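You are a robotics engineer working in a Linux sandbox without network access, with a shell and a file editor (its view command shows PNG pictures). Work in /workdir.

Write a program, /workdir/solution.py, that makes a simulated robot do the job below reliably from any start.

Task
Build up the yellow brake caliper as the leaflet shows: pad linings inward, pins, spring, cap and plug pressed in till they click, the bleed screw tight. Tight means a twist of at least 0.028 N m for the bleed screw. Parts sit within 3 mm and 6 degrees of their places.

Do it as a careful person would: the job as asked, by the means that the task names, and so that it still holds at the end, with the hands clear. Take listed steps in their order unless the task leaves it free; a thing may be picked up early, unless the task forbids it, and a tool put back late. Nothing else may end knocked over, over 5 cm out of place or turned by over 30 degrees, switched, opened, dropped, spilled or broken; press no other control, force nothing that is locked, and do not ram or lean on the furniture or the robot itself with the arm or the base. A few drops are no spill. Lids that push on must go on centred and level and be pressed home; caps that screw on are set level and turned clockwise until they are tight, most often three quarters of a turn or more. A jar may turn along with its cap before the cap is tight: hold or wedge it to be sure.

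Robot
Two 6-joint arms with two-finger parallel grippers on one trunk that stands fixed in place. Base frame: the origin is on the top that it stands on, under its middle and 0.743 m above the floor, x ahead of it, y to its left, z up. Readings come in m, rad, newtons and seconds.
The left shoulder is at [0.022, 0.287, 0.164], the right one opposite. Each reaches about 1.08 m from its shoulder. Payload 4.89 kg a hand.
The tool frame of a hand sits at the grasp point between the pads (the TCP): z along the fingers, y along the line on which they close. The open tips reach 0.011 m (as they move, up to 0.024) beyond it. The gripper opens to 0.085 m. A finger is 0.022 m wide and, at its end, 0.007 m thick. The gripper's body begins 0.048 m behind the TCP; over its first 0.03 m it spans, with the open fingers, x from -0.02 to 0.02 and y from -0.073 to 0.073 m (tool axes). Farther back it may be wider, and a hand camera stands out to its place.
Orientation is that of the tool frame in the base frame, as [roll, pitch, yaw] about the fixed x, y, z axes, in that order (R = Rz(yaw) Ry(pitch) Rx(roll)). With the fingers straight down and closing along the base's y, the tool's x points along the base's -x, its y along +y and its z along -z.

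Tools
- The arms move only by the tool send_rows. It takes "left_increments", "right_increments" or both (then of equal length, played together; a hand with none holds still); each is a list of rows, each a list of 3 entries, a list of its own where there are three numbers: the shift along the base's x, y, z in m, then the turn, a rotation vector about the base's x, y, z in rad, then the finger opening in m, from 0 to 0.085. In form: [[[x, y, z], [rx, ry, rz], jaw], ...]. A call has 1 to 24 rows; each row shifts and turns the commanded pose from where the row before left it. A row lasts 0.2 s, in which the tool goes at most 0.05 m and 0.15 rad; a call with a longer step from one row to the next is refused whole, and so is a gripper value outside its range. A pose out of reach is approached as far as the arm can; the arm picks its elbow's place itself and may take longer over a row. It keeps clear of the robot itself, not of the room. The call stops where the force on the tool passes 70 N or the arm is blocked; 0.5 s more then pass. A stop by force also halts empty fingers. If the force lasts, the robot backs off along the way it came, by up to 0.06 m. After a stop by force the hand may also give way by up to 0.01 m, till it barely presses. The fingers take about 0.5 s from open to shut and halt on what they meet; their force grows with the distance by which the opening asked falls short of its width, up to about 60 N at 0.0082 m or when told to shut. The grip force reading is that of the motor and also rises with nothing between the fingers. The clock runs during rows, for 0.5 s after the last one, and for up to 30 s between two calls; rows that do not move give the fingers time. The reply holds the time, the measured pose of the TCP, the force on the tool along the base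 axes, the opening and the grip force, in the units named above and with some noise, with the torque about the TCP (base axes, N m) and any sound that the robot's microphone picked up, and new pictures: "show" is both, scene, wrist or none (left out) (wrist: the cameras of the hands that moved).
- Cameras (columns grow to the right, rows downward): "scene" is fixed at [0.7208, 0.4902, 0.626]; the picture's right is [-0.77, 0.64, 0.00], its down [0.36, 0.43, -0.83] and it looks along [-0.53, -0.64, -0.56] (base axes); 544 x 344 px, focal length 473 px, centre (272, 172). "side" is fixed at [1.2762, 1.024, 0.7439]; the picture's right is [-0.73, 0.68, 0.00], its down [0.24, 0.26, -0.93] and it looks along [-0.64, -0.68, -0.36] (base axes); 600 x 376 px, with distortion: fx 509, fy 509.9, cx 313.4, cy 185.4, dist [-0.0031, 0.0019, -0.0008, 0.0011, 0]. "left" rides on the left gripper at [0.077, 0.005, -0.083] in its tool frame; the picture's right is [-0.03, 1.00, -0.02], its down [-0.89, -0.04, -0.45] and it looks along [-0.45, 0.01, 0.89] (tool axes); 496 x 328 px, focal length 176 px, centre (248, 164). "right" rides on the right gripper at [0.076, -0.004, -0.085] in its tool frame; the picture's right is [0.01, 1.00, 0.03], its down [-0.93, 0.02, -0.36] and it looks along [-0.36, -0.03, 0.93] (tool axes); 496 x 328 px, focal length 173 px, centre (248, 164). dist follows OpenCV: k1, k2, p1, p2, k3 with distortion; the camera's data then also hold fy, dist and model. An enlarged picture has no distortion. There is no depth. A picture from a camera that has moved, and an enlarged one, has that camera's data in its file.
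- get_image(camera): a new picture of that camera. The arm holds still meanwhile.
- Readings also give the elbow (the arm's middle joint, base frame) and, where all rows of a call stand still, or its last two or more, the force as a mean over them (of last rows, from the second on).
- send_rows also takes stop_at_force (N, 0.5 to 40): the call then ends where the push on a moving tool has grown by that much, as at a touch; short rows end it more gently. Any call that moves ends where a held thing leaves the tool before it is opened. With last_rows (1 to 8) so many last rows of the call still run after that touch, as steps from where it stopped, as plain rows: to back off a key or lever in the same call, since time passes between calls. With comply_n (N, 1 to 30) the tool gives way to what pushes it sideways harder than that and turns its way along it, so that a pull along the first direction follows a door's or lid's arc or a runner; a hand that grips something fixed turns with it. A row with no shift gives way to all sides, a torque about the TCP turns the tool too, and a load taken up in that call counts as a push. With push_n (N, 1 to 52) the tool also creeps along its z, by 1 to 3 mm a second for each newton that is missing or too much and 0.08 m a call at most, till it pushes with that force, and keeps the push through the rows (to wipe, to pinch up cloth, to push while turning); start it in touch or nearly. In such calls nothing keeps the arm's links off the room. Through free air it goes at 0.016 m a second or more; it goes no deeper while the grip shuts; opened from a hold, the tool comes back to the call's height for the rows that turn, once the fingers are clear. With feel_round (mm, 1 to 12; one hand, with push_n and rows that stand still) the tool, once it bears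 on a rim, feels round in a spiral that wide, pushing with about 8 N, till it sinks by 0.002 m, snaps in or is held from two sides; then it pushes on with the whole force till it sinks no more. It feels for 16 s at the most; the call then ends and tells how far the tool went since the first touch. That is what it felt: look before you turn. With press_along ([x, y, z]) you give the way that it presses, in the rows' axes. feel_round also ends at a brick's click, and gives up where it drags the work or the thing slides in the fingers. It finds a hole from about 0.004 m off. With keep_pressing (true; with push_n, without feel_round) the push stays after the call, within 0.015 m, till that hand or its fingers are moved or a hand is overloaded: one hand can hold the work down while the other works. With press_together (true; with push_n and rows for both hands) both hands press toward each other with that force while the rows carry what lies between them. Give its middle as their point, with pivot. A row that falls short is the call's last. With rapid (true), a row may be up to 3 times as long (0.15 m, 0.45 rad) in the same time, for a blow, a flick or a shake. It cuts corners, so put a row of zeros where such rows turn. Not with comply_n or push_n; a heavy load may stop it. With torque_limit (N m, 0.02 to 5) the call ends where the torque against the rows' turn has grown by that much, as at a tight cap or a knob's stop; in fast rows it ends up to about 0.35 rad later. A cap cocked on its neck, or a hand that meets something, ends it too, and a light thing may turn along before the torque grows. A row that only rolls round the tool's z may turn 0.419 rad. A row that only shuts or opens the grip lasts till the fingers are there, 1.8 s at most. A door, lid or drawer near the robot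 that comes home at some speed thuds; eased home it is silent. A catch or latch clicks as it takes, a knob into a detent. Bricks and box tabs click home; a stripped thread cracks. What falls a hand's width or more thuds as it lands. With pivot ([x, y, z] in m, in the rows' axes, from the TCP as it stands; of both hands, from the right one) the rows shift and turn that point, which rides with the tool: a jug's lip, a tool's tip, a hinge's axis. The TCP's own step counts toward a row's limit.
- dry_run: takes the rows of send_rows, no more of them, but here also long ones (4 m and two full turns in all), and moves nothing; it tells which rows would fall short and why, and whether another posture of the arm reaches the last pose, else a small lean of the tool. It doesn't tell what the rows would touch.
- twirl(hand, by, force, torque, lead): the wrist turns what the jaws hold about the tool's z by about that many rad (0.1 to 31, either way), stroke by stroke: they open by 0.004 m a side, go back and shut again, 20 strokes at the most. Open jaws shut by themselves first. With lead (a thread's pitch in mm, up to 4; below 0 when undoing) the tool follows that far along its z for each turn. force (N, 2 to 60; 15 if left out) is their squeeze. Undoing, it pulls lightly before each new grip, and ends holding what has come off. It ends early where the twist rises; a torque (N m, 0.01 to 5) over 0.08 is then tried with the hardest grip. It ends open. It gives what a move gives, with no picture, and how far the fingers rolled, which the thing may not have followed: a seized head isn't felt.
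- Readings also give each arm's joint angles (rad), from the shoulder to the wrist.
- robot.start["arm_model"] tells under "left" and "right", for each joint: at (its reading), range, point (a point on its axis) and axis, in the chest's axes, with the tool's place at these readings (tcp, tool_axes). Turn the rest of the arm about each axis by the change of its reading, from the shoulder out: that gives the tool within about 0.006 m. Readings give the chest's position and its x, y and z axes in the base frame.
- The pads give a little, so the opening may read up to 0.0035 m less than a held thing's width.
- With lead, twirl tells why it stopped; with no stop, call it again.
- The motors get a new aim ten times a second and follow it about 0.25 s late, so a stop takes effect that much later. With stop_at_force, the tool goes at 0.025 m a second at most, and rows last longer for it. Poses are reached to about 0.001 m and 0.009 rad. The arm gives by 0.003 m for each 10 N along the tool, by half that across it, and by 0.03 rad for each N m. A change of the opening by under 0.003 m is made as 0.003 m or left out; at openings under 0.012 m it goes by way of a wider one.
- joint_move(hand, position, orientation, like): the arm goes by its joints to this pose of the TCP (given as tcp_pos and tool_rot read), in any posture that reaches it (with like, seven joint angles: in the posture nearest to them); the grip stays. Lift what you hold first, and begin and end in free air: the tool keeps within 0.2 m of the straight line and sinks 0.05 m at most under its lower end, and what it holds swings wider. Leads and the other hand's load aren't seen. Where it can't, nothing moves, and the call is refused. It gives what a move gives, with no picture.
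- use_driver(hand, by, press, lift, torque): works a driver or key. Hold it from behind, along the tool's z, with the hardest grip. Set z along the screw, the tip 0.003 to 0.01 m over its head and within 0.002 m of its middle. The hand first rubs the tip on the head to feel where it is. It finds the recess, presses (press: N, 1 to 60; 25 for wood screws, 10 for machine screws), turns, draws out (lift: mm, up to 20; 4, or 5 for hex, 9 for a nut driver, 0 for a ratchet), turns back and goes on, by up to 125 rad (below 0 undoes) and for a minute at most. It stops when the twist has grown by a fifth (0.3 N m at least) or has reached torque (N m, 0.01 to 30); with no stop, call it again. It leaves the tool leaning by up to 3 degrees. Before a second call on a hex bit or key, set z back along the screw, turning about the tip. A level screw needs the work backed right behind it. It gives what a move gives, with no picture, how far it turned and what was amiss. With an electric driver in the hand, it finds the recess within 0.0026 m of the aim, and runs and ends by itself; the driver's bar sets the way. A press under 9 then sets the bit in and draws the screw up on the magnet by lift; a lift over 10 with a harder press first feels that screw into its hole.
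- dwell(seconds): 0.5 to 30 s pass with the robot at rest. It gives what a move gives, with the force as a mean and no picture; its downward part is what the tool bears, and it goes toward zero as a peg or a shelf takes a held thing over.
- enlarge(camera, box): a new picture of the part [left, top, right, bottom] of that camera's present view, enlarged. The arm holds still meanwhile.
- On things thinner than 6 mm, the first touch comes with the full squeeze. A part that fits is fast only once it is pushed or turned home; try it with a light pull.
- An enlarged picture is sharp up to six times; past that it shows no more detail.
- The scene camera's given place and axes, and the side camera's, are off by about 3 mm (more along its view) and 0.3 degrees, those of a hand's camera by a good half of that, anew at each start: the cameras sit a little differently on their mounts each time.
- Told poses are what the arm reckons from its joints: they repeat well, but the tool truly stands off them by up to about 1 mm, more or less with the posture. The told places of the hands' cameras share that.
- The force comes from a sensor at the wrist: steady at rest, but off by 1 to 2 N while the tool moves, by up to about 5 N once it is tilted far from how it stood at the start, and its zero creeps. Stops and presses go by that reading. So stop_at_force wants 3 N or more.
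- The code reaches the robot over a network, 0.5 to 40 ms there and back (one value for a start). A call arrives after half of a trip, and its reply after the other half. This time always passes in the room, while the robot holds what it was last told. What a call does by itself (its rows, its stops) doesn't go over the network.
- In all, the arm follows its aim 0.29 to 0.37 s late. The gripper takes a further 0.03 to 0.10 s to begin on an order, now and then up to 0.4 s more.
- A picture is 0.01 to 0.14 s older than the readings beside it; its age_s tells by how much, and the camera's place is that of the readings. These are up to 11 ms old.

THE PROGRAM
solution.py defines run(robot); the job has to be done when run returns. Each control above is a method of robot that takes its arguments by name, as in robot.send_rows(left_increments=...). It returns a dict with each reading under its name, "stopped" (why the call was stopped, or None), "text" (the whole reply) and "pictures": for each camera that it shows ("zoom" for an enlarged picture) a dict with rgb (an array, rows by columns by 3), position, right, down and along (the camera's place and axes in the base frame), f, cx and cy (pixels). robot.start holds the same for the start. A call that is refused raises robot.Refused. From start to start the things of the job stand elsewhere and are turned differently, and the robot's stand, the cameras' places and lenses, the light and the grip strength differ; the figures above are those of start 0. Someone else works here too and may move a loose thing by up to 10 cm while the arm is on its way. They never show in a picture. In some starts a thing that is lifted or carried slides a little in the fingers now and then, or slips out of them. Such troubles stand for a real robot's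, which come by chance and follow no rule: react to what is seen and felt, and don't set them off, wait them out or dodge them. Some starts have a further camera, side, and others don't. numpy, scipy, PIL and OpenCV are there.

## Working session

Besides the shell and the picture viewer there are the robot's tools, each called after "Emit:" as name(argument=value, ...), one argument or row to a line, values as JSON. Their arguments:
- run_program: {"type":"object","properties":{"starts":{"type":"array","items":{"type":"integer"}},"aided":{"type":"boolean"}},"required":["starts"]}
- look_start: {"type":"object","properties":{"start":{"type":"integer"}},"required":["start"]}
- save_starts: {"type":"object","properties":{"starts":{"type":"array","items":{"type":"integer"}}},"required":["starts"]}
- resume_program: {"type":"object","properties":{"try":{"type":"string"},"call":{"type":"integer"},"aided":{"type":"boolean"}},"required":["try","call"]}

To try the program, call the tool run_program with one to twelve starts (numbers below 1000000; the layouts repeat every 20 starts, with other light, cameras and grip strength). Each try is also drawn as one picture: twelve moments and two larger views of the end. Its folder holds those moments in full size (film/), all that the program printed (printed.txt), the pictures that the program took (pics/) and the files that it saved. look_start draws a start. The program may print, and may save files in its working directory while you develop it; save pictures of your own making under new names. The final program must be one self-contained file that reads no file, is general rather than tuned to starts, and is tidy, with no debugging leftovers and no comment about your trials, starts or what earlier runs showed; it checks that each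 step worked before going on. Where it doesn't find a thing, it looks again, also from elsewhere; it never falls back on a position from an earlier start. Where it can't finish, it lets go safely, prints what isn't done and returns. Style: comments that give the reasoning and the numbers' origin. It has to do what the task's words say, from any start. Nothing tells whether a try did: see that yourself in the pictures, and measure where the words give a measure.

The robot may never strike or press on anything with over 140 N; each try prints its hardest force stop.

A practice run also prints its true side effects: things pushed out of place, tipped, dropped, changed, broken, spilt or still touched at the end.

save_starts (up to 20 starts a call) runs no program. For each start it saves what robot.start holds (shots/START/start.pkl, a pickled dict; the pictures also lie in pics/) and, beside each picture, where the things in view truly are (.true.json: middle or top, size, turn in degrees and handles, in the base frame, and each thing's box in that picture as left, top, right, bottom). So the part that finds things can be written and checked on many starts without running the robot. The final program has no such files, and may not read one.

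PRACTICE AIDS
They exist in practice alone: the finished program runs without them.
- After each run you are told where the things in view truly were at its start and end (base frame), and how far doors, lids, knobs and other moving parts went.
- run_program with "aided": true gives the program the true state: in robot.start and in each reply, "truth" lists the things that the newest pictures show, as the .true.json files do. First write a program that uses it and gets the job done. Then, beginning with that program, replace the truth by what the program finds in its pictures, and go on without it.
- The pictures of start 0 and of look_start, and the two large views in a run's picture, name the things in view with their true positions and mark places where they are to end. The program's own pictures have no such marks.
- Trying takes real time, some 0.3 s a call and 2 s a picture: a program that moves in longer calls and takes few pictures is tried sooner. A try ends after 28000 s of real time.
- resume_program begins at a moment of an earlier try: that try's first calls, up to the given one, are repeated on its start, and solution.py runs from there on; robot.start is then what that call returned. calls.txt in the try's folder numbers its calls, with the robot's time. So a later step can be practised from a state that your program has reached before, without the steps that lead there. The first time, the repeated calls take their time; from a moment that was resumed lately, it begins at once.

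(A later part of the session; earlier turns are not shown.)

```bash
cd /workdir && cat src/l_job.py
```

```text
# ---------------------------------------------------------------------------------------------
# The job
# ---------------------------------------------------------------------------------------------

# Forces in N: a touch; more than a pin's sliding takes (4 to 11); more than any catch takes (49).
TOUCH, SNAG, FIRMEST = 7.0, 13.0, 55.0
PITCH, TWIST = 1.0 * MM, 0.085  # the screw's thread, and three times the N m that count as tight
ATTEMPTS, DEAD_ENDS = 15, 3  # for one part; a pin that is fed in hand over hand takes several grips


class Job:
    def __init__(self, robot):
        # In the leaflet's order. The linings face the disc, the pins enter at the washers, and the
        # caliper's plate names its +x boss BLEED and the other one INLET.
        self.parts = [
            Part("back pad", PAD_KIND, at(0, 23.3, 103.3)),
            Part("front pad", PAD_KIND, at(0, -23.3, 103.3, 180)),
            Part("first pin", PIN_KIND, at(-PIN_X, WASHER_Y, PIN_Z, 90)),
            Part("second pin", PIN_KIND, at(PIN_X, WASHER_Y, PIN_Z, 90)),
            Part("spring", SPRING_KIND, at(0, 0, 91.8)),
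            Part("bleed screw", SCREW_KIND, at(BOSS_X, BOSS_Y, 121.5)),
            Part("inlet plug", PLUG_KIND, at(-BOSS_X, BOSS_Y, 114.5)),
            Part("dust cap", CAP_KIND, at(BOSS_X, BOSS_Y, 124.2))]
        self.rig = Rig(robot)
        self.bench = Bench(self.rig)
        self.survey = Survey(self.bench, self.parts)
        self.caliper = self.survey.caliper
        self.done = []

    def build(self):
        self.survey.look_around()
        for part in self.parts:
            self.install(part)
            self.done.append(part)

    def install(self, part):
        """Takes a part to its seat. Whatever goes wrong, it lets go, looks, and starts from there."""
        dead_ends = 0
        for _ in range(ATTEMPTS):
            try:
                if not part.pose:
                    self.survey.find(part)
                    if part.shape is CAP and not is_begun(part, part.pose, self.caliper):
                        self.survey.tell_ends(part)
                if self.attempt(part):
                    return
            except MISHAPS as trouble:
                print(f"{part.name}: {trouble}")
                if part.pose and not isinstance(trouble, (OutOfReach, Misjudged)):
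                    part.lose(part.pose.p)
                dead_ends += isinstance(trouble, DeadEnd)
                if dead_ends == DEAD_ENDS:
                    break
        raise Trouble(f"the {part.name} could not be put in")

    def attempt(self, part):
        """One grip on a part, from taking it to letting go. Returns whether it is in."""
        begun, origin = is_begun(part, part.pose, self.caliper), part.pose
        plan = self.choose_plan(part, begun)
        try:
            self.survey.calibrate(plan.hand)
            self.take(part, plan, begun)
            if plan.rest:
                self.lift(plan.hand)
                self.put_away(part, plan, plan.rest)
                return False
            if begun:
                self.straighten(part, plan)
            if not (self.slide(part, plan) if begun else self.carry_in(part, plan)):
                raise Trouble("it snags on its way in")
            if part.shape is SCREW and not plan.grip.short:
                self.tighten(part, plan)
            elif part.kind.clicks and self.holds(part, plan):
                furthest = plan.grip.short + 2 * MM if plan.grip.short else -2.5 * MM
                self.press(part, plan.hand, self.holding(part, plan, furthest))
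        except MISHAPS as trouble:
            part.failures.append(plan)
            part.barred += [plan] * isinstance(trouble, OutOfReach)
            self.put_away(part, plan, origin)
            raise
        self.let_go(part, plan)
        return self.is_seated(part, plan)

    def choose_plan(self, part, begun):
        """Straight to the seat if that can be done; else the part is first laid down where it can."""
        def to_seat(part):
            return best_plan(part, plans_to_seat(part, self.caliper), self.bench, begun)

        plan, laid = to_seat(part), Part(part.name, part.kind, part.seat)
        if plan:
            return plan
        for laid.pose in [] if begun else resting_poses(part, self.survey.clearings()):
            plan = best_plan(part, plans_to_lay_down(part, laid.pose), self.bench, begun)
            if plan and to_seat(laid):
                return plan
        raise DeadEnd("neither hand has room to take it")

    def take(self, part, plan, begun):
        """Grips a part, after a last look at it from just above."""
        rig, hand, grip = self.rig, plan.hand, plan.grip
        self.bench.make_way(hand, plan.tools)
        rig.jaws[hand] = opening(grip)
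        self.bench.travel(hand, hovering(tool_at(part.pose, grip)))
        if not begun:
            shots = rig.close_ups([hand], part.pose.out(part.shape.skin), 8 * MM)
            if not shots or not self.survey.confirm(part, shots):
                raise Trouble("it is no longer where it was seen")
        tool = tool_at(part.pose, grip)
        if not rig.reaches(hand, [tool]):
            raise OutOfReach(f"the {hand} hand cannot get down to it this way")
        rig.settle(hand, tool @ Pose(-0.025 * Z), within=1.5 * MM)
        stopped = rig.move(hand, tool, stop_at_force=TOUCH)
        if not stopped:
            rig.settle(hand, tool, within=0.7 * MM)
        if stopped or not self.shut_on(part, plan):
            felt = rig.gap(hand)
            rig.grip(hand, opening(grip))
            rig.move(hand, hovering(tool))
            if begun and part.shape is PIN and not stopped and felt > grip.width + 2 * MM:
                part.pose = part.pose @ Pose(10 * MM * X)
                raise Misjudged("the fingers met its head for its shank, so it is further in")
            raise Trouble("the fingers met something on their way down" if stopped else "the fingers missed it")
        # The fingers centre it between them.
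        held, meant = rig.tool(hand).inverse() @ part.pose, tool.inverse() @ part.pose
        part.pose, part.hand = held.shifted((meant.p - held.p) * Y), hand
        part.fast &= abs(self.to_go(part, plan)) < 3 * MM

    def shut_on(self, part, plan):
        """Shuts the fingers on a part; returns whether they hold it. If it is thick enough for that,
        they meet it lightly first: on the top of a round thing, the full squeeze would wedge them."""
        light, full = plan.grip.width * self.bench.size - 3.5 * MM, max(0, plan.grip.width - part.kind.squeeze)
        for jaw in (light, full) if light > full + 4 * MM else (full,):
            self.rig.grip(plan.hand, jaw)
            if not self.holds(part, plan):
                return False
        return True

    def holds(self, part, plan):
        """Whether the fingers' opening is that of the part. The cap flattens, so there the motor's
        force tells: 10 N or more with it, next to none without, as the jaws are not told to shut."""
        width, gap = plan.grip.width * self.bench.size, self.rig.gap(plan.hand)
        flattened = part.shape is CAP and self.rig.readings[f"{plan.hand}_gripper_force"] > 5
        return (flattened or gap > width - 2.5 * MM) and gap < width + 2 * MM

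    def holding(self, part, plan, back, up=0.0):
        """The tool's pose that has the held part so far before its seat, and so far over its way."""
        tool = on_way(part, plan.seat, self.caliper, back) @ part.pose.inverse()
        return Pose(tool.p + up * Z, tool.R)

    def lift(self, hand):
        """Draws a part straight up out of its holder."""
        stopped = self.rig.shift(hand, 0.035 * Z, pace=0.008)
        if stopped:
            raise Trouble(stopped)

    def carry_in(self, part, plan):
        """Lifts a part, carries it over, sees how it sits in the fingers, lines it up and slides it in."""
        rig, hand, kind, gripped = self.rig, plan.hand, part.kind, part.pose
        self.lift(hand)
        self.bench.travel(hand, self.holding(part, plan, kind.stroke + STAND_OFF, 2 * OVER_SEAT))
        # If it misses, it may stick out further than it seemed to: each try sets out further back.
        # It may also have slid unseen, or only seemed to: the tries differ in what they believe.
        for further, lead in ((0, 0.15), (4 * MM, 0.05), (8 * MM, 0.3)):
            start = kind.stroke + STAND_OFF + further
            rig.move(hand, self.holding(part, plan, start, OVER_SEAT), stop_at_force=TOUCH)
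            skin = (rig.tool(hand) @ part.pose).out(part.shape.skin)
            shots = self.survey.close_look(hand, np.vstack([skin, skin - OVER_SEAT * Z]))
            self.see_in_hand(part, plan, shots, gripped, lead)
            rig.settle(hand, self.holding(part, plan, start, OVER_SEAT), part.pose.out(kind.nose), 2 * MM)
            if rig.move(hand, self.holding(part, plan, start), stop_at_force=TOUCH):
                continue
            rig.settle(hand, self.holding(part, plan, start), part.pose.out(kind.nose))
            if self.slide(part, plan):
                return True
            rig.move(hand, *self.along_way(part, plan, start), pace=0.008)
        return False

    def to_go(self, part, plan):
        """How far the held part is before its seat."""
        return short_of_seat(part, self.rig.tool(plan.hand) @ part.pose, self.caliper)[0]

    def along_way(self, part, plan, back):
        """Tool poses that take the held part on along its way, or back, to so far before its seat."""
        now = self.to_go(part, plan)
        poses = [self.holding(part, plan, step) for step in np.linspace(now, back, 2 + int(abs(now - back) / (5 * MM)))]
        return [pose.shifted(self.rig.tool(plan.hand).p - poses[0].p) for pose in poses[1:]]

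    def straighten(self, part, plan):
        """Lines up a part that has tilted in its hole."""
        if self.to_go(part, plan) > 30 * MM:
            self.rig.settle(plan.hand, self.holding(part, plan, self.to_go(part, plan)))

    def see_in_hand(self, part, plan, shots, pose, lead):
        """Measures a part that was gripped at a pose. Between flat pads it can only slide, and turn
        about their normal; a pose far from the first one has to match better by the lead."""
        if not self.holds(part, plan):
            raise Trouble("it slipped out of the fingers")
        shape, others = part.shape, self.bench.others()
        if shape is CAP:
            across = pose.R[1]
            flattening = 1 - (self.rig.gap(plan.hand) + 0.5 * MM) / (plan.grip.width * pose.s)
            shape = Shape([(CAP.corners - flattening * np.outer(CAP.corners @ across, across)) / MM])
        doubts = np.array([3 * MM, 0.3 * MM, 3 * MM, 0.005, 0.05, 0.005, 0])
        best, pads = Body(shape, pose, plan.hand), Pose((finger_reach(plan.grip.width) - 7 * MM) * Z)
        if fit(best, shots, doubts, NEAR, others, hinge=pads) < SURE:
            slid = [Body(shape, pads @ at(x, 0, z, 0, tip * Y) @ pads.inverse() @ pose, plan.hand)
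                    for x in (-5, 0, 5) for z in (0, 5) for tip in (-20, -8, 0, 8, 20)]
            rival = max(slid, key=lambda body: fit(body, shots, doubts, NEAR, others, hinge=pads))
            best = rival if rival.match > best.match + lead else best
        if best.match < 0.3:
            raise Trouble("it does not show in the fingers as it should")
        part.pose = best.pose

    def slide(self, part, plan):
        """Slides a held part in till it bears on its seat, or as far as the grip allows. Where it
        snags, it feels round for the opening; a pin is pushed more firmly too, as one that enters
        aslant binds in its lug. Returns whether it got there."""
        rig, hand, kind, short = self.rig, plan.hand, part.kind, plan.grip.short
        way = self.caliper.pose.R @ kind.way
        rig.tare(hand)
        rig.clicked, snags = False, 0
        while snags < 4:
            before = self.to_go(part, plan)
            stopped = rig.move(hand, *self.along_way(part, plan, short or min(before, 0) - 2 * MM),
                               stop_at_force=SNAG + 4 * snags if part.shape is PIN else TOUCH)
            part.fast |= rig.clicked
            if not self.holds(part, plan):
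                if part.shape is PIN and rig.gap(hand) > 3 * MM:
                    return True  # a weak grip has slid off its head, so it has to be pressed on from behind
                raise Trouble("it slipped out of the fingers")
            if part.fast or self.to_go(part, plan) < max(short + 2 * MM, kind.bears):
                return bool(part.shape is not PIN or part.fast or (stopped and not short) or self.is_threaded(hand))
            if before - self.to_go(part, plan) < 1.5 * MM:
                if self.fingers_meet(plan.hand, way) and is_begun(part, rig.tool(hand) @ part.pose, self.caliper):
                    return True
                snags += 1
                if 1 < snags < 4:
                    rig.stay(hand, 4, push_n=SNAG, feel_round=4, press_along=way.tolist())
                    rig.ease(hand)
                    if short_of_seat(part, rig.tool(hand) @ part.pose, self.caliper)[1] > 7 * MM:
                        break
        return False

    def is_threaded(self, hand):
        """Whether a held pin is in its lug and has not ridden over it: then it resists a step aside."""
        rig = self.rig
        rig.ease(hand)
        tool, before = rig.tool(hand), rig.force(hand)
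        aside = tool.R[:, 1] * np.sign(tool.R[:, 1] @ tool.p)  # away from the mast
        rig.shift(hand, 5 * MM * aside)
        resists = (before - rig.force(hand)) @ aside > 4
        rig.shift(hand, -5 * MM * aside)
        return resists

    def fingers_meet(self, hand, way):
        """Whether it is the fingers that bear on the caliper, as they do when a part has slid in them."""
        tips = gripper_shape(round(self.rig.gap(hand), 3)).patch.skin
        return CALIPER.clearance(self.caliper.pose.into(self.rig.tool(hand).out(tips) + 2 * MM * way)) < 0.3 * MM

    def press(self, part, hand, furthest):
        """Presses harder and harder till the part clicks, the tool has got as far as it may, or the
        fingers slide off a pin's head. The arm bends aside under load, so it gives way sideways to
        keep the push straight. Returns whether it came to the firmest push."""
        rig, way, gap = self.rig, self.caliper.pose.R @ part.kind.way, self.rig.gap(hand)
        for step in range(40):
            load, to_go = rig.load(hand), (furthest.p - rig.tool(hand).p) @ way
            if part.fast or -load @ way > FIRMEST or to_go < 0 or part.shape is PIN and rig.gap(hand) < gap - 2.5 * MM:
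                break
            if step == 0 and to_go > 10 * MM:
                rig.shift(hand, (to_go - 2 * MM) * way, stop_at_force=35)
            else:
                rig.shift(hand, 2.5 * MM * way + GIVE / 3 * (load - (load @ way) * way))
            part.fast |= rig.clicked
        firm = -rig.load(hand) @ way > FIRMEST
        rig.ease(hand)
        return firm

    def thumb_home(self, part, plan):
        """Presses a part home from behind with the shut fingers, which cannot slide on it. Returns
        whether it came to the firmest push."""
        rig, hand, way = self.rig, plan.hand, self.caliper.pose.R @ part.kind.way
        seat = self.caliper.pose @ plan.seat
        tool, corners = tool_at(seat, plan.grip), gripper_shape(0).corners
        tips = tool.out(corners[corners[:, 2] > finger_reach(0) - 12 * MM])
        seated = tool.shifted(way * ((seat.out(part.shape.corners) @ way).min() - (tips @ way).max()))
        behind = seated.shifted(-way * (short_of_seat(part, part.pose, self.caliper)[0] + 4 * MM))
        room = self.bench.room(hand, but=part)
        if min(room.around(Posture(hand, pose), 0, ROOM_AT_WORK) for pose in (behind, hovering(behind))) < 0:
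            return False
        rig.jaws[hand], firm = 0, False
        rig.move(hand, hovering(behind))
        if not rig.move(hand, behind, stop_at_force=TOUCH):
            rig.settle(hand, behind, within=MM)
            rig.tare(hand)
            firm = self.press(part, hand, seated.shifted(3 * MM * way))
            rig.shift(hand, -4 * MM * way)
        rig.move(hand, hovering(rig.tool(hand)), pace=0.015)
        rig.grip(hand, opening(plan.grip))
        return firm

    def tighten(self, screw, plan):
        """Runs the screw in stroke by stroke, and tightens it till the wrist reads the twist."""
        rig, hand, shut = self.rig, plan.hand, self.rig.jaws[plan.hand]
        rig.ease(hand)
        start = rig.tool(hand)
        back = self.to_go(screw, plan)
        axis = (start @ screw.pose).out(-0.02 * Z) - start.p
        # It seats after 6 to 8 turns; the last of them is made slowly, as the arm stops late.
        for _ in range(round(10 * math.tau / STROKE)):
            pace = 0.14 if back > 1.2 * MM else 0.07
            if rig.roll(hand, STROKE, pace, PITCH, pivot=axis.tolist(), torque_limit=TWIST):
                break
            back -= PITCH * STROKE / math.tau
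            rig.grip(hand, opening(plan.grip))
            rig.roll(hand, -STROKE, 0.418)
            pose = on_way(screw, plan.seat, self.caliper, max(back, 0))
            screw.pose, axis = tool_at(pose, plan.grip).inverse() @ pose, ZERO
            rig.settle(hand, tool_at(pose, plan.grip), within=MM)
            rig.grip(hand, shut)
            if not self.holds(screw, plan):
                raise Trouble("the fingers lost its hexagon")
        else:
            raise Trouble("its thread has not taken")
        for _ in range(12):
            before = rig.tool(hand)
            if rig.roll(hand, 0.2, 0.02, torque_limit=TWIST) and norm(turn_between(before.R, rig.tool(hand).R)) < 0.03:
                break
        # A stop lets the twist fall off again, so it is built up by tiny steps and read at rest.
        for _ in range(10):
            rig.roll(hand, 0.005, 0.005)
            screw.fast = rig.twist(hand) > TWIST
            if screw.fast:
                break

    def let_go(self, part, plan):
        rig, hand = self.rig, plan.hand
        rig.ease(hand)
        part.pose, part.hand = rig.tool(hand) @ part.pose, None
        rig.grip(hand, opening(plan.grip))
        rig.move(hand, hovering(rig.tool(hand)), pace=0.015)

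    def put_away(self, part, plan, pose):
        """Frees the hand: a part that it holds stays in its hole, or is set down at a pose; with no
        way there, on what is below."""
        rig, hand = self.rig, plan.hand
        if not part.hand:
            return
        if self.holds(part, plan) and not is_begun(part, rig.tool(hand) @ part.pose, self.caliper):
            tool = pose @ part.pose.inverse()
            with contextlib.suppress(Trouble):
                self.bench.travel(hand, Pose(tool.p + 0.035 * Z, tool.R))
                rig.settle(hand, Pose(tool.p + 0.02 * Z, tool.R))
            rig.tare(hand)
            rig.shift(hand, (tool.p - rig.tool(hand).p - 2 * MM) * Z, stop_at_force=TOUCH)
        self.let_go(part, plan)
        part.lose(part.pose.out(part.shape.middle))

    def measure(self, part, hand):
        """Measures where a part has ended up in the caliper; returns how far from its seat."""
        part.fast |= part.kind.clicks and self.rig.clicked  # a catch may take only as the fingers open
        shots = self.survey.close_look(hand, part.pose.out(part.shape.skin))
        way, likely = self.caliper.pose.R @ part.kind.way, part.pose
        if part.shape is PIN:  # its holes set it straight, and its catch draws it home
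            back = 0 if part.fast else max(0, short_of_seat(part, part.pose, self.caliper)[0])
            likely = on_way(part, part.seat, self.caliper, back)
        best = self.survey.in_hole(part, shots, [likely.shifted(-more * MM * way) for more in (0, 4, 8)])
        if best.match < 0.3:
            raise Trouble("it does not show where it was let go")
        part.pose = best.pose
        return norm(self.caliper.pose.into(part.pose.out(part.shape.middle)) - part.seat.out(part.shape.middle))

    def is_seated(self, part, plan):
        """Whether a part is in its place and fast; one that the grip failed to push home is pressed
        again. One that sits right and does not yield to the firmest push has clicked unheard."""
        off, short = self.measure(part, plan.hand), plan.grip.short
        if part.kind.clicks and not part.fast and (short and short + 8 * MM) <= off < part.kind.bears + 7 * MM:
            firm = self.thumb_home(part, plan)
            off = self.measure(part, plan.hand)
            part.fast |= firm and off < MM
        return off < 2.5 * MM and part.pose.lean < 5 * DEG and (part.fast or part.shape is PAD)

    def stand_clear(self):
        """Takes both hands up and away, the one that was at work first."""
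        for hand in sorted(HANDS, key=lambda hand: hand != self.bench.busy):
            with contextlib.suppress(Trouble):
                self.bench.fold(hand)


def run(robot):
    job = Job(robot)
    try:
        job.build()
    except MISHAPS as trouble:
        print(f"Stopped: {trouble}. Not fitted:", ", ".join(part.name for part in job.parts[len(job.done):]))
    job.stand_clear()
```

```bash
cd /workdir && cat src/j_parts.py src/g_rig.py
```

```text
# ---------------------------------------------------------------------------------------------
# The parts: how each is held, and how it goes in
# ---------------------------------------------------------------------------------------------

# tips: the fingertips' pose in the part's frame. width: the opening read when it is held there.
# cost: how much room the grip is worth less than the best one. short: how far from its seat the
# part is when the fingers are in the way and have to take it anew.
Grip = collections.namedtuple("Grip", "tips width cost short")

# nose: the point that enters first. way: where it goes, in the caliper's frame. stroke: from the
# nose entering to the seat. spins: the turns about z that leave the part as it is. squeeze: how far
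# the jaws are told to shut beyond its width. bears: how far before its seat it may come to a stop
# by right, to be pressed or screwed on from there. clicks: whether it has a catch.
Kind = collections.namedtuple("Kind", "shape colour grips nose way stroke spins squeeze bears clicks")


def at(x, y, z, yaw=0, tip=ZERO):
    """A pose from mm and degrees: first tipped by a rotation vector, then turned by yaw."""
    return Pose(MM * np.array([x, y, z]), turn(yaw * DEG * Z) @ turn(np.multiply(tip, DEG)))


def tipped(pose, hinge, tip):
    """A pose turned about a hinge's origin, by a rotation vector in degrees along the hinge's axes."""
    return hinge @ at(0, 0, 0, 0, tip) @ hinge.inverse() @ pose


# The ways that a part can lie on a level top.
RESTS = {
    PAD: [at(0, 0, PAD_HEIGHT), at(0, 36, PLATE_HALF, 0, -90 * X), at(0, -36, -LINING_Y, 0, 90 * X)],
    PIN: [at(-35, 0, 4.7, 0, 1.6 * Y)],
    SPRING: [at(0, 0, 0), at(0, 0, 10.55, 0, 90 * X), at(0, 0, SPRING_HEIGHT, 0, 180 * X)],
    SCREW: [at(0, -15, 5.3, 0, 90 * X)],
    PLUG: [at(0, -11, 6.1, 0, 102 * X), at(0, 0, 0, 0, 180 * X), at(0, 0, PLUG_LENGTH)],
    CAP: [at(0, 0, CAP_LENGTH), at(0, -7, 6.4, 0, 90 * X), at(0, 0, 0, 0, 180 * X)]}

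LEANS = (0, -12, 12, -22, 22)


def grips_at(x, z, lowest, width, yaws, leans=LEANS, cost=0.0, short=0.0):
    """Grips with the fingers' middle line through a point (mm) and their lowest corner at a level.
    They may lean about the line on which they close, which takes the wrist round what is near."""
    grips = []
    for yaw, lean in itertools.product(yaws, leans):
        sin, cos = abs(math.sin(lean * DEG)), math.cos(lean * DEG)
        depth = (z - lowest - CORNER_X * sin - CORNER_RADIUS * (1 - cos)) / cos
        line = Pose(MM * np.array([x, 0, z]), pointing_down(yaw * DEG) @ turn(lean * DEG * Y))
        grips.append(Grip(line @ Pose(depth * MM * Z), width * MM, cost + abs(lean) / 100, short * MM))
    return grips


def pin_grips():
    """By the head, best with the camera over the point. Where the hand cannot get that far back
    from the caliper, by the shank between the cradle's posts, to be fed in hand over hand. Off a
    flat top, the fingertips get just past its middle."""
    grips, depths = [], [(lean, -8) for lean in LEANS] + [(0, -2.3)]
    for yaw, (lean, lowest) in itertools.product((0, 180), depths):
        ahead = 11.5 + abs(lean) / 7  # from the fingers' middle to where they meet the washer
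        cost = 0.6 * (yaw != 0) + 0.4 * (lowest != -8)
        grips += grips_at(-ahead, 0, lowest, 9.1, [yaw], [lean], cost)
        for x, width in ((-6, 9.1), (-2, 9.1), (2, 9.1), (17, 5), (25, 5), (34, 5), (39, 5), (43, 5), (47, 5)):
            grips += grips_at(x, 0, lowest, width, [yaw], [lean], cost + 0.6 + x / 50, short=x + ahead + 1.5)
    return grips


def fallen_grips(shape, lowest, width, short, leans=(25, 35, 45, 90)):
    """For a part that lies on its side: the fingers lean far off its axis, so that leaning the hand
    over stands it up. Their corners reach along it to a level (mm), and to 1.3 mm over what it lies on."""
    grips, corners = [], box((-CORNER_X, CORNER_X), [0], [-CORNER_RADIUS])
    for rest, yaw, lean in itertools.product(RESTS[shape], (90, 270), leans):
        side, ways = round(rest.R[2, 1]), np.array([X, rest.R[2], Z])
        if side:
            axes = turn(-side * lean * DEG * X) @ pointing_down(yaw * DEG)
            levels = (0, CORNER_RADIUS + 1.3 - rest.p[2] / MM, CORNER_RADIUS + lowest)
            tips = np.linalg.solve(ways, levels - (corners @ axes.T @ ways.T).min(0))
            grips.append(Grip(Pose(tips * MM, axes), width * MM, 1.1 + abs(lean - 45) / 200, short * MM))
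    return grips


def crosswise_grips():
    """For a pad that lies flat with no room at its sides: by top and foot, only to lay it elsewhere."""
    return [grip._replace(tips=rest.inverse() @ grip.tips) for rest in RESTS[PAD][1:] for x in range(-16, 17, 8)
            for grip in grips_at(x, 7, 1.3, PAD_HEIGHT, (0, 180), (0, -22, 22), 1.3 + abs(x) / 100, math.inf)]


FULL_GRIP = 10 * MM
STROKE = 120 * DEG  # the wrist turns the screw by two flats at a time
ALL_ROUND, FLATS = range(0, 360, 30), range(0, 360, 60)
# By the back plate's top, in the middle, where the fingers pass between the caliper's lugs. One that
# has fallen across the rack is taken between the rails, to be laid elsewhere.
PAD_KIND = Kind(PAD, DRAB, grips_at(0, -8, -16, 4.7, (0, 180)) + fallen_grips(PAD, -43, 71.7, 33) +
                fallen_grips(PAD, -53, 71.7, math.inf, (45, 60, 90)) + crosswise_grips(),
                -PAD_HEIGHT * MM * Z, -Z, 70.5 * MM, [0], FULL_GRIP, 2 * MM, False)
PIN_KIND = Kind(PIN, DRAB, pin_grips(), PIN_LENGTH * MM * X, Y, PIN_LENGTH * MM, [0], FULL_GRIP, 55 * MM, True)
# By the walls of its hat, or else by its edges, so that the fingers stay clear of the pads.
SPRING_KIND = Kind(SPRING, STEEL, grips_at(0, 20, 12.5, 17.3, (90, 270)) +
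                   grips_at(0, 20, 14, 21.1, (0, 180), cost=0.3) + fallen_grips(SPRING, 12.5, 17.3, 3),
                   ZERO, -Z, 10 * MM, [0, 180], FULL_GRIP, 5 * MM, True)
# By two flats of its hexagon, and upright, as the wrist has to turn it.
SCREW_KIND = Kind(SCREW, BRASS, grips_at(0, -14, -17.3, 10.5, FLATS, [0]) + fallen_grips(SCREW, -23, 11.5, 6),
                  -SCREW_LENGTH * MM * Z, -Z, 10.1 * MM, FLATS, 5 * MM, 7.5 * MM, False)
# By its knob. Upside down, it is taken by its stem and laid on its side first; so is the cap.
PLUG_KIND = Kind(PLUG, RED, grips_at(0, -5, -9.5, 12.4, ALL_ROUND) +
                 fallen_grips(PLUG, -11, 12.4, 2, (25, 35, 90)) + fallen_grips(PLUG, -31.5, 8.4, 40, [141]),
                 -PLUG_LENGTH * MM * Z, -Z, 9 * MM, ALL_ROUND, FULL_GRIP, 5 * MM, True)
# The cap is hollow rubber: a full grip flattens it to 7 mm.
CAP_KIND = Kind(CAP, BLACK, grips_at(0, -5, -9, 12.8, ALL_ROUND) +
                fallen_grips(CAP, -13.5, 12.8, 3) + fallen_grips(CAP, -20, 12.8, 40, [135]),
                -CAP_LENGTH * MM * Z, -Z, 11 * MM, ALL_ROUND, 6 * MM, 6 * MM, True)

# Where the parts are laid out: the holder, the places in it, and how far from them they may sit.
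HOLES = ((24, 42.7), (71.75, 42.7))
HOMES = {
    PAD: (RACK, [at(x, slot * RACK_SLOT_Y + side * 4.77, RACK_FLOOR + PAD_HEIGHT, 90 - 90 * side)
                 for slot in (-1, 1) for side in (-1, 1) for x in range(-28, 29, 7)], 0.002),
    PIN: (BLOCK, [at(x, side * CRADLE_Y + y, CRADLE_Z, 90 * side)
                  for x in CRADLE_XS for side in (-1, 1) for y in range(-12, 13, 4)], 0.002),
    SCREW: (BLOCK, [at(x, y, 38.6, yaw) for x, y in HOLES for yaw in (0, 20, 40)], 0.005),
    PLUG: (BLOCK, [at(x, y, 32.1) for x, y in HOLES], 0.005),
    CAP: (BLOCK, [], 0)}

# seat: the part's place in the caliper's frame, turned the way that suits the hand. rest: instead of
# that, the pose in which it is to be laid down. tools: the tool's poses that need room.
Plan = collections.namedtuple("Plan", "hand grip seat rest tools")


class Part(Body):
    """A body that has a seat on the caliper. Its pose is None while it has yet to be found."""

    def __init__(self, name, kind, seat):
        super().__init__(kind.shape, None)
        self.name, self.kind, self.seat = name, kind, seat
        self.fast = False   # whether it has clicked, or been screwed tight
        self.traces = []    # the places where it was last known to be, the latest first
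        self.failures = []  # the plans that came to nothing
        self.barred = []    # those of them that were out of reach, as it lies now

    @property
    def colour(self):
        """The colour to look for. The spring shines only while it stands as it was laid out."""
        return None if self.shape is SPRING and self.traces else self.kind.colour

    def lose(self, place):
        self.pose, self.hand, self.traces, self.barred = None, None, [place] + self.traces, []

    def trust(self, body):
        """How much a match counts: less where the part has turned out not to be."""
        return 0.85 ** sum(norm(body.pose.p - place) < 0.02 for place in self.traces[1:] if body.pose)


def tool_at(pose, grip):
    """The tool's pose when it holds a part that is at this pose."""
    tips = pose @ grip.tips
    return Pose(tips.p - finger_reach(grip.width) * tips.R[:, 2], tips.R)


def opening(grip):
    """The jaws' opening on the way to a grip and away from it: 5 mm to spare on each side."""
    return grip.width + 10 * MM


def hovering(tool):
    """The pose from which the camera takes its last look at a part, with the fingers clear of it."""
    return tool @ Pose(-0.05 * Z)


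# A part sets out with its nose so far before the hole. Before that it is measured so far higher up,
# where it is clear of the caliper even if it has slid in the fingers.
STAND_OFF, OVER_SEAT = 3 * MM, 16 * MM


# Turns in the caliper's frame that swing a pin's head up or aside, the smallest first.
SLANTS = sorted(box(range(-12, 1), [0], range(-20, 21)), key=norm)


def on_way(part, seat, caliper, back):
    """A part's pose so far before its seat. Where the mast stands close before the caliper, a pin
    enters aslant, by as little as takes its head past; its lug, 13 mm deep, has play for that."""
    pose = caliper.pose @ seat.shifted(-back * part.kind.way)
    if part.shape is not PIN:
        return pose
    hinge = Pose(pose.out(min(back + 6.5 * MM, PIN_LENGTH) * X), caliper.pose.R)
    slanted = (tipped(pose, hinge, slant) for slant in SLANTS)
    return next((pin for pin in slanted if MAST_STEM.clearance(pin.out(PIN.patch.skin)) > 1.5 * MM), pose)


def short_of_seat(part, pose, caliper):
    """How far a part's nose is from where it belongs: back along its way, and to the side."""
    off = caliper.pose.into(pose.out(part.kind.nose)) - part.seat.out(part.kind.nose)
    back = -off @ part.kind.way
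    return back, norm(off + back * part.kind.way)


def is_begun(part, pose, caliper):
    """Whether a part at this pose sits in its hole, if not all the way."""
    back, aside = short_of_seat(part, pose, caliper)
    return back < part.kind.stroke - MM and aside < 6 * MM


def plans_to_seat(part, caliper):
    """All ways to take a part to its seat. One that already sits in its hole only has to be pushed on."""
    kind, begun, back = part.kind, is_begun(part, part.pose, caliper), short_of_seat(part, part.pose, caliper)[0]
    grips = [grip for grip in kind.grips if grip.short <= (max(0, back - 10 * MM) if begun else kind.stroke)]
    before = functools.cache(lambda seat, by: on_way(part, seat, caliper, by))
    for grip, seat in itertools.product(grips, spun(part.seat, kind.spins)):
        if begun and norm(turn_between(part.pose.R, caliper.pose.R @ seat.R)) > 0.6:
            continue
        tools = [tool_at(part.pose, grip), tool_at(before(seat, grip.short), grip)]
        tools += [hovering(tool) for tool in tools]
        if not begun:
            tools += [tool_at(before(seat, kind.stroke + STAND_OFF), grip).shifted(up * Z) for up in (0, OVER_SEAT)]
        if part.shape is SCREW and not grip.short:
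            tools += [tools[1] @ upright(ZERO, share * STROKE) for share in (0.25, 0.5, 0.75, 1, 1.25)]
        yield from (Plan(hand, grip, seat, None, tools) for hand in HANDS)


def resting_poses(part, places):
    """The poses in which a part can be laid down at some places: on its side, or on its feet unless
    it is the plug, which would topple off its stem."""
    least = 45 * DEG if part.shape is PLUG else 0
    return [upright(place, yaw * DEG, part.pose.s) @ rest for place in places for rest in RESTS[part.shape]
            for yaw in range(0, 360, 45) if least <= rest.lean < 120 * DEG]


def plans_to_lay_down(part, pose):
    """All ways to take a part to such a pose."""
    for grip in part.kind.grips:
        tools = [tool_at(part.pose, grip), tool_at(pose, grip)]
        if all(tool.lean > 110 * DEG for tool in tools):
            yield from (Plan(hand, grip, None, pose, tools + [hovering(tool) for tool in tools]) for hand in HANDS)


def best_plan(part, plans, bench, begun):
    """Of some plans, the one that leaves the most room for the least cost; None if none has room."""
    rooms, known, ranked = {hand: bench.room(hand, but=part, alone=True) for hand in HANDS}, {}, []

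    def rating(hand, tool, grip):
        key = (hand, *tool.p.round(3), *tool.R.round(2).flat, grip.width)
        if key not in known:
            posture = Posture(hand, tool)
            known[key] = rooms[hand].around(posture, opening(grip), ROOM_AT_WORK), posture.roll, posture.bend
        return known[key]

    for plan in plans:
        hand, grip = plan.hand, plan.grip
        if any(barred.hand == hand and barred.grip is grip for barred in part.barred):
            continue
        if any(rating(hand, tool, grip)[0] <= 0 for tool in plan.tools):
            continue
        spare, rolls, bends = zip(*(rating(hand, tool, grip) for tool in plan.tools))
        if not begun:
            spare += (rooms[hand].for_jaws(plan.tools[0], opening(grip), grip.width),)
        cost = grip.cost + 0.1 * (hand != bench.busy) + 0.02 * (np.ptp(rolls) + np.abs(rolls).max())
        cost += 3 * max(0, max(bends) - 2.6)  # a sharply bent elbow brings the forearm up against the robot
        cost += sum(0.08 * (failed.hand == hand) + 0.05 * (failed.grip is grip) for failed in part.failures)
        ranked.append((min(spare), cost, plan))
    parking, best_worth, best = functools.cache(bench.parking), -math.inf, None
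    for room, cost, plan in sorted(ranked, key=lambda entry: entry[1] - entry[0]):
        if room > 0 and room - cost > best_worth:
            room = min(room, parking(plan.hand)(plan.tools)[0])
            if room > 0 and room - cost > best_worth:
                best_worth, best = room - cost, plan
    return best


# ---------------------------------------------------------------------------------------------
# The robot's controls
# ---------------------------------------------------------------------------------------------

WIDE_OPEN, MOST_ROWS = 0.085, 24
ROW_SHIFT, ROW_TURN = 0.04, 0.14  # a little under what one row may take
GIVE = 0.3 * MM                   # how far the arm gives along the tool for each newton


class Rig:
    """The robot, with its latest readings and whether it has heard a click."""

    def __init__(self, robot):
        self.robot, self.readings, self.clicked = robot, robot.start, False
        self.pictures = robot.start["pictures"]
        self.cameras = {name: Camera(name, picture) for name, picture in self.pictures.items()}
        self.first_shots = [Shot(self.cameras[name], picture, robot.start)
                            for name, picture in self.pictures.items()]
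        self.mounts = {shot.camera.name: self.tool(shot.camera.name).inverse() @ shot.told
                       for shot in self.first_shots if shot.camera.name in HANDS}
        self.jaws = {hand: min(self.gap(hand), WIDE_OPEN) for hand in HANDS}
        self.tares = {hand: ZERO for hand in HANDS}

    def ask(self, control, **arguments):
        """The reply of a control."""
        try:
            return getattr(self.robot, control)(**arguments)
        except self.robot.Refused as refusal:
            raise Trouble(f"the robot refused: {refusal}") from refusal

    def call(self, control, **arguments):
        """Runs a control that moves; returns why it was stopped, or None."""
        self.readings = self.ask(control, **arguments)
        self.clicked |= any(sound in str(self.readings.get("heard")) for sound in ("snap", "click"))
        return self.readings["stopped"]

    def tool(self, hand):
        return tool_pose(self.readings, hand)

    def gap(self, hand):
        return self.readings[f"{hand}_finger_gap"]

    def force(self, hand):
        return np.array(self.readings.get(f"{hand}_mean force", self.readings[f"{hand}_contact_force"]))

    def tare(self, hand):
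        self.stay(hand, 2)
        self.tares[hand] = self.force(hand)

    def load(self, hand):
        """The force that has come onto the tool since it was last tared."""
        return self.force(hand) - self.tares[hand]

    def twist(self, hand):
        """The torque that resists a clockwise roll. One reading is off by up to 0.03 N m, hence five."""
        torques = []
        for _ in range(5):
            self.call("dwell", seconds=0.5)
            torques.append(self.readings[f"{hand}_torque"])
        return -np.mean(torques, 0) @ self.tool(hand).R[:, 2]

    def shot(self, name):
        return Shot(self.cameras[name], self.ask("get_image", camera=name)["pictures"][name], self.readings)

    def close_ups(self, names, points, margin, covers=()):
        """Enlarged pictures of the points and so much around them, from those of the cameras that
        have a good part of them in view."""
        shots = []
        for name in names:
            camera = self.cameras[name]
            view = Shot(camera, self.pictures[name], self.readings)
            if name in HANDS:
                view.told = self.tool(name) @ self.mounts[name]
            if view.shows(points, covers).mean() < 0.2:
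                continue
            pixels = view.project(points).clip(0, camera.size)
            span = np.ptp(pixels, axis=0) + 2 * margin * view.scale(points.mean(0))
            half = camera.size / 2 * np.clip((span / camera.size).max(), 1 / 6, 0.98)
            middle = np.clip((pixels.min(0) + pixels.max(0)) / 2, half, camera.size - half)
            reply = self.ask("enlarge", camera=name, box=[*(middle - half).tolist(), *(middle + half).tolist()])
            shots.append(Shot(camera, reply["pictures"]["zoom"], self.readings))
        return shots

    def rows(self, hand, poses, pace=ROW_SHIFT, spin_pace=ROW_TURN):
        rows, last = [], self.tool(hand)
        for pose in poses:
            shift, spin = pose.p - last.p, turn_between(last.R, pose.R)
            count = max(1, math.ceil(norm(shift) / pace), math.ceil(norm(spin) / spin_pace))
            rows += [[(shift / count).tolist(), (spin / count).tolist(), float(self.jaws[hand])]] * count
            last = pose
        return rows

    def reaches(self, hand, poses):
        """Whether the arm can pass through the poses without meeting a joint's stop or the robot."""
        some = poses[::-math.ceil(len(poses) / MOST_ROWS)][::-1]
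        reply = self.ask("dry_run", **{f"{hand}_increments": self.rows(hand, some, math.inf, math.inf)})
        return not any("fall short" in key for key in reply)

    def move(self, hand, *poses, pace=ROW_SHIFT, spin_pace=ROW_TURN, **limits):
        """Goes through the poses in straight lines; returns why it was stopped, or None."""
        rows = self.rows(hand, poses, pace, spin_pace)
        for at in range(0, len(rows), MOST_ROWS):
            stopped = self.call("send_rows", **{f"{hand}_increments": rows[at:at + MOST_ROWS]}, **limits)
            if stopped:
                return stopped
        return None

    def shift(self, hand, by, **options):
        return self.move(hand, self.tool(hand).shifted(by), **options)

    def roll(self, hand, angle, spin_pace, lead=0.0, **limits):
        """Rolls the tool about its z, and advances it by lead for each turn."""
        goal = self.tool(hand) @ upright(lead * angle / math.tau * Z, angle)
        return self.move(hand, goal, spin_pace=spin_pace, **limits)

    def ease(self, hand):
        """Takes the load off the tool, a little less each time than the arm is said to give."""
        for _ in range(6):
            load, along = self.load(hand), self.tool(hand).R[:, 2]
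            if norm(load) < 5:
                break
            self.shift(hand, GIVE * (0.7 * load + 0.3 * (load @ along) * along))

    def stay(self, hand, rows, **options):
        return self.move(hand, *[self.tool(hand)] * rows, **options)

    def grip(self, hand, jaw):
        self.jaws[hand] = jaw
        self.stay(hand, 1)

    def settle(self, hand, pose, point=ZERO, within=0.5 * MM):
        """Brings the tool, and above all that point of its frame, exactly to a pose nearby. The
        joints stick and slip by about 1 mm, so each round makes up only a part of the miss."""
        for share in (1, 0.7, 0.6, 0.6, 0.5, 0.5, 0.5):
            now = self.tool(hand)
            miss, spin = pose.out(point) - now.out(point), turn_between(now.R, pose.R)
            if norm(miss) < within and norm(spin) < 0.008:
                break
            axes = turn(share * spin) @ now.R
            stopped = self.move(hand, Pose(now.out(point) + share * miss - axes @ point, axes), pace=0.015)
            if stopped:
                raise Trouble(stopped)
```

```bash
cd /workdir && ls runs | tail -8; ls runs/061* ; d=$(ls -d runs/061*/* | head -1); echo $d; cat dev/chk.sh; cat dev/debug.py
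```

```text
060_start338
060_start339
060_start340
060_start341
060_start342
060_start343
060_start344
061_start335
calls.txt
film
film.png
log.pkl
pics
printed.txt
shot0.png
shot1.png
shot10.png
shot11.png
shot12.png
shot13.png
shot14.png
shot15.png
shot16.png
shot17.png
shot18.png
shot19.png
shot2.png
shot20.png
shot21.png
shot22.png
shot23.png
shot24.png
shot25.png
shot26.png
shot27.png
shot28.png
shot29.png
shot3.png
shot30.png
shot31.png
shot32.png
shot33.png
shot34.png
shot35.png
shot36.png
shot37.png
shot38.png
shot39.png
shot4.png
shot40.png
shot41.png
shot42.png
shot43.png
shot44.png
shot45.png
shot46.png
shot47.png
shot48.png
shot49.png
shot5.png
shot50.png
shot51.png
shot52.png
shot53.png
shot54.png
shot55.png
shot56.png
shot57.png
shot58.png
shot59.png
shot6.png
shot60.png
shot61.png
shot62.png
shot63.png
shot64.png
shot65.png
shot66.png
shot67.png
shot68.png
shot69.png
shot7.png
shot70.png
shot71.png
shot72.png
shot73.png
shot74.png
shot75.png
shot76.png
shot77.png
shot78.png
shot79.png
shot8.png
shot80.png
shot81.png
shot82.png
shot9.png
solution.py
trace.txt
runs/061_start335/calls.txt
#!/bin/bash
# chk.sh run : last MEASURE per part, number of snaps
for d in /workdir/runs/$1_start*; do python3 - "$d" <<'PY'
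import sys,re
d=sys.argv[1]; T=open(d+'/trace.txt').read().splitlines(); M={}
for l in T:
    m=re.search(r'MEASURE (.*?) (fast)? ?\[(.*?)\] (\S+)',l)
    if m: M[m[1].strip()]=('F' if m[2] else '-')+'%.1f'%sum(float(x)**2 for x in m[3].split())**.5
print(d.split('_')[-1],' '.join(M.values()),'snaps',sum('snap' in l or 'click' in l for l in T if 'heard' in l),'twist',[re.search(r' T (\S+)',l)[1] for l in T if 'twist' in l and ' T ' in l][-3:])
PY
done
# ---- development only: records pictures, calls and fits ----
import pickle, time, traceback
_LOG=open('trace.txt','w'); _SHOTS=[]; _FITS=[]; _T0=time.time(); _RIG=[]
def say(*a):
    print('%6.1f'%(_RIG[0].readings['clock'] if _RIG else 0),*a,file=_LOG,flush=True)
def _pp(p): return f"{(p.p*1000).round(1).tolist()} {(Rotation.from_matrix(p.R).as_euler('xyz')/DEG).round(1).tolist()} s{p.s:.3f}"
_NAMES={id(v):k for k,v in list(globals().items()) if isinstance(v,Shape)}
_si=Shot.__init__
def _shot_init(self,camera,picture,readings):
    _si(self,camera,picture,readings)
    if _RIG and any(picture is p for p in _RIG[0].pictures.values()): return
    self.n=len(_SHOTS); q=dict(picture); q['rgb']=f'shot{self.n}.png'; cv2.imwrite(q['rgb'],np.asarray(picture['rgb'],np.uint8))
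    _SHOTS.append(dict(q,cam=camera.name,read={k:v for k,v in readings.items() if k not in('pictures','text','truth','arm_model')}))
Shot.__init__=_shot_init
_ri=Rig.__init__
def _rig_init(self,robot):
    _ri(self,robot); _RIG.append(self)
Rig.__init__=_rig_init
_fit=fit
def fit(body,shots,doubts,reaches,others=(),calibrate=False,hinge=None):
    before=body.pose; m=_fit(body,shots,doubts,reaches,others,calibrate,hinge)
    name=_NAMES.get(id(body.shape),'?'); caller=traceback.extract_stack(limit=2)[0].name
    _FITS.append(dict(shape=name,pose=(body.pose.p,body.pose.R,body.pose.s),before=(before.p,before.R,before.s),hand=body.hand,shots=[s.n for s in shots],cams=[(s.pose.p,s.pose.R) for s in shots],match=m,caller=caller,
        others=[(_NAMES.get(id(o.shape)),(o.pose.p,o.pose.R,o.pose.s),o.hand) for o in others if o is not body]))
    say(f' fit#{len(_FITS)-1} {caller} {name} {_pp(body.pose)} d{((body.pose.p-before.p)*1000).round(1).tolist()} m{m:.2f} n{body.points}',[s.camera.name[:2]+str(s.n) for s in shots])
    return m
_call=Rig.call; _N=[0,None]
def _rig_call(self,control,**a):
    r=_call(self,control,**a); l=self.readings; _N[0]+=1
    h=a.get('hand') or next((k.split('_')[0] for k in a if k.endswith('increments')),_N[-1] or 'left'); _N[1:]=[h]
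    st=[f.name for f in traceback.extract_stack(limit=7)[:-1] if f.name not in('move','shift','stay')][-2:]
    say(*st,h[0],len(a.get(h+'_increments',[])),{k:v for k,v in a.items() if not k.endswith('increments') and k!='hand'} or '',(np.array(l[h+'_tcp_pos'])*1000).round(1).tolist(),'F',self.force(h).round(1).tolist(),'gap',round(self.gap(h)*1000,1),l[h+'_gripper_force'],*(['T',l[h+'_torque'][2],'j',l[h+'_joint angles'][-1]] if 'tighten' in st else []),
        {k:v for k,v in l.items() if not k.startswith(('left_','right_','chest','stopped in')) and v and 'joints allow' not in k and k not in('clock','text','pictures','truth','arm_model','stops so far')} or '')
    return r
Rig.call=_rig_call
_way=Room.way
def _room_way(self,hand,start,goal,jaw,load,reaches):
    r=_way(self,hand,start,goal,jaw,load,reaches); say(' way',hand,bearings(hand,start).round(2),bearings(hand,goal).round(2),r and 'room %s top %.2f n %d'%(self.along(hand,r,jaw,load).min(0).round(2),max(p.p[2] for p in r),len(r))); return r
Room.way=_room_way
class _Spy:
    def __init__(s,r): s._r=r
    def __getattr__(s,k): return getattr(s._r,k)
    def dry_run(s,**a):
        r=s._r.dry_run(**a); b=[v for k,v in r.items() if 'fall short' in k]
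        if b: say(' DRY',b[0][:400])
        return r
_cp=Job.choose_plan
def _choose_plan(self,part,begun):
    p=_cp(self,part,begun); say('PLAN',part.name,p.hand,'begun'*bool(begun),'REST'*bool(p.rest),'lean %.0f cost %.2f short %.3f'%(part.pose.lean/DEG,p.grip.cost,p.grip.short),[bearings(p.hand,t).round(2).tolist() for t in p.tools[:2]]); return p
Job.choose_plan=_choose_plan
_me=Job.measure
def _measure(self,part,hand):
    r=_me(self,part,hand); say('MEASURE',part.name,'fast'*bool(part.fast),((self.caliper.pose.into(part.pose.p)-part.seat.p)/MM).round(1),round(part.pose.lean/DEG,1)); return r
Job.measure=_measure
_print=print
def print(*a,**k):
    _print(*a,**k)
    if not k: say('PRINT',*a)
_run=run
def run(robot):
    try: _run(_Spy(robot))
    except Exception: 
        say(traceback.format_exc()); print(traceback.format_exc()[-600:])
    pickle.dump((_SHOTS,_FITS),open('log.pkl','wb'))
    import resource; print('real %.0f s, cpu %.0f, %d pictures, %d MB'%(time.time()-_T0,time.process_time(),len(_SHOTS),resource.getrusage(0).ru_maxrss/1024))
```

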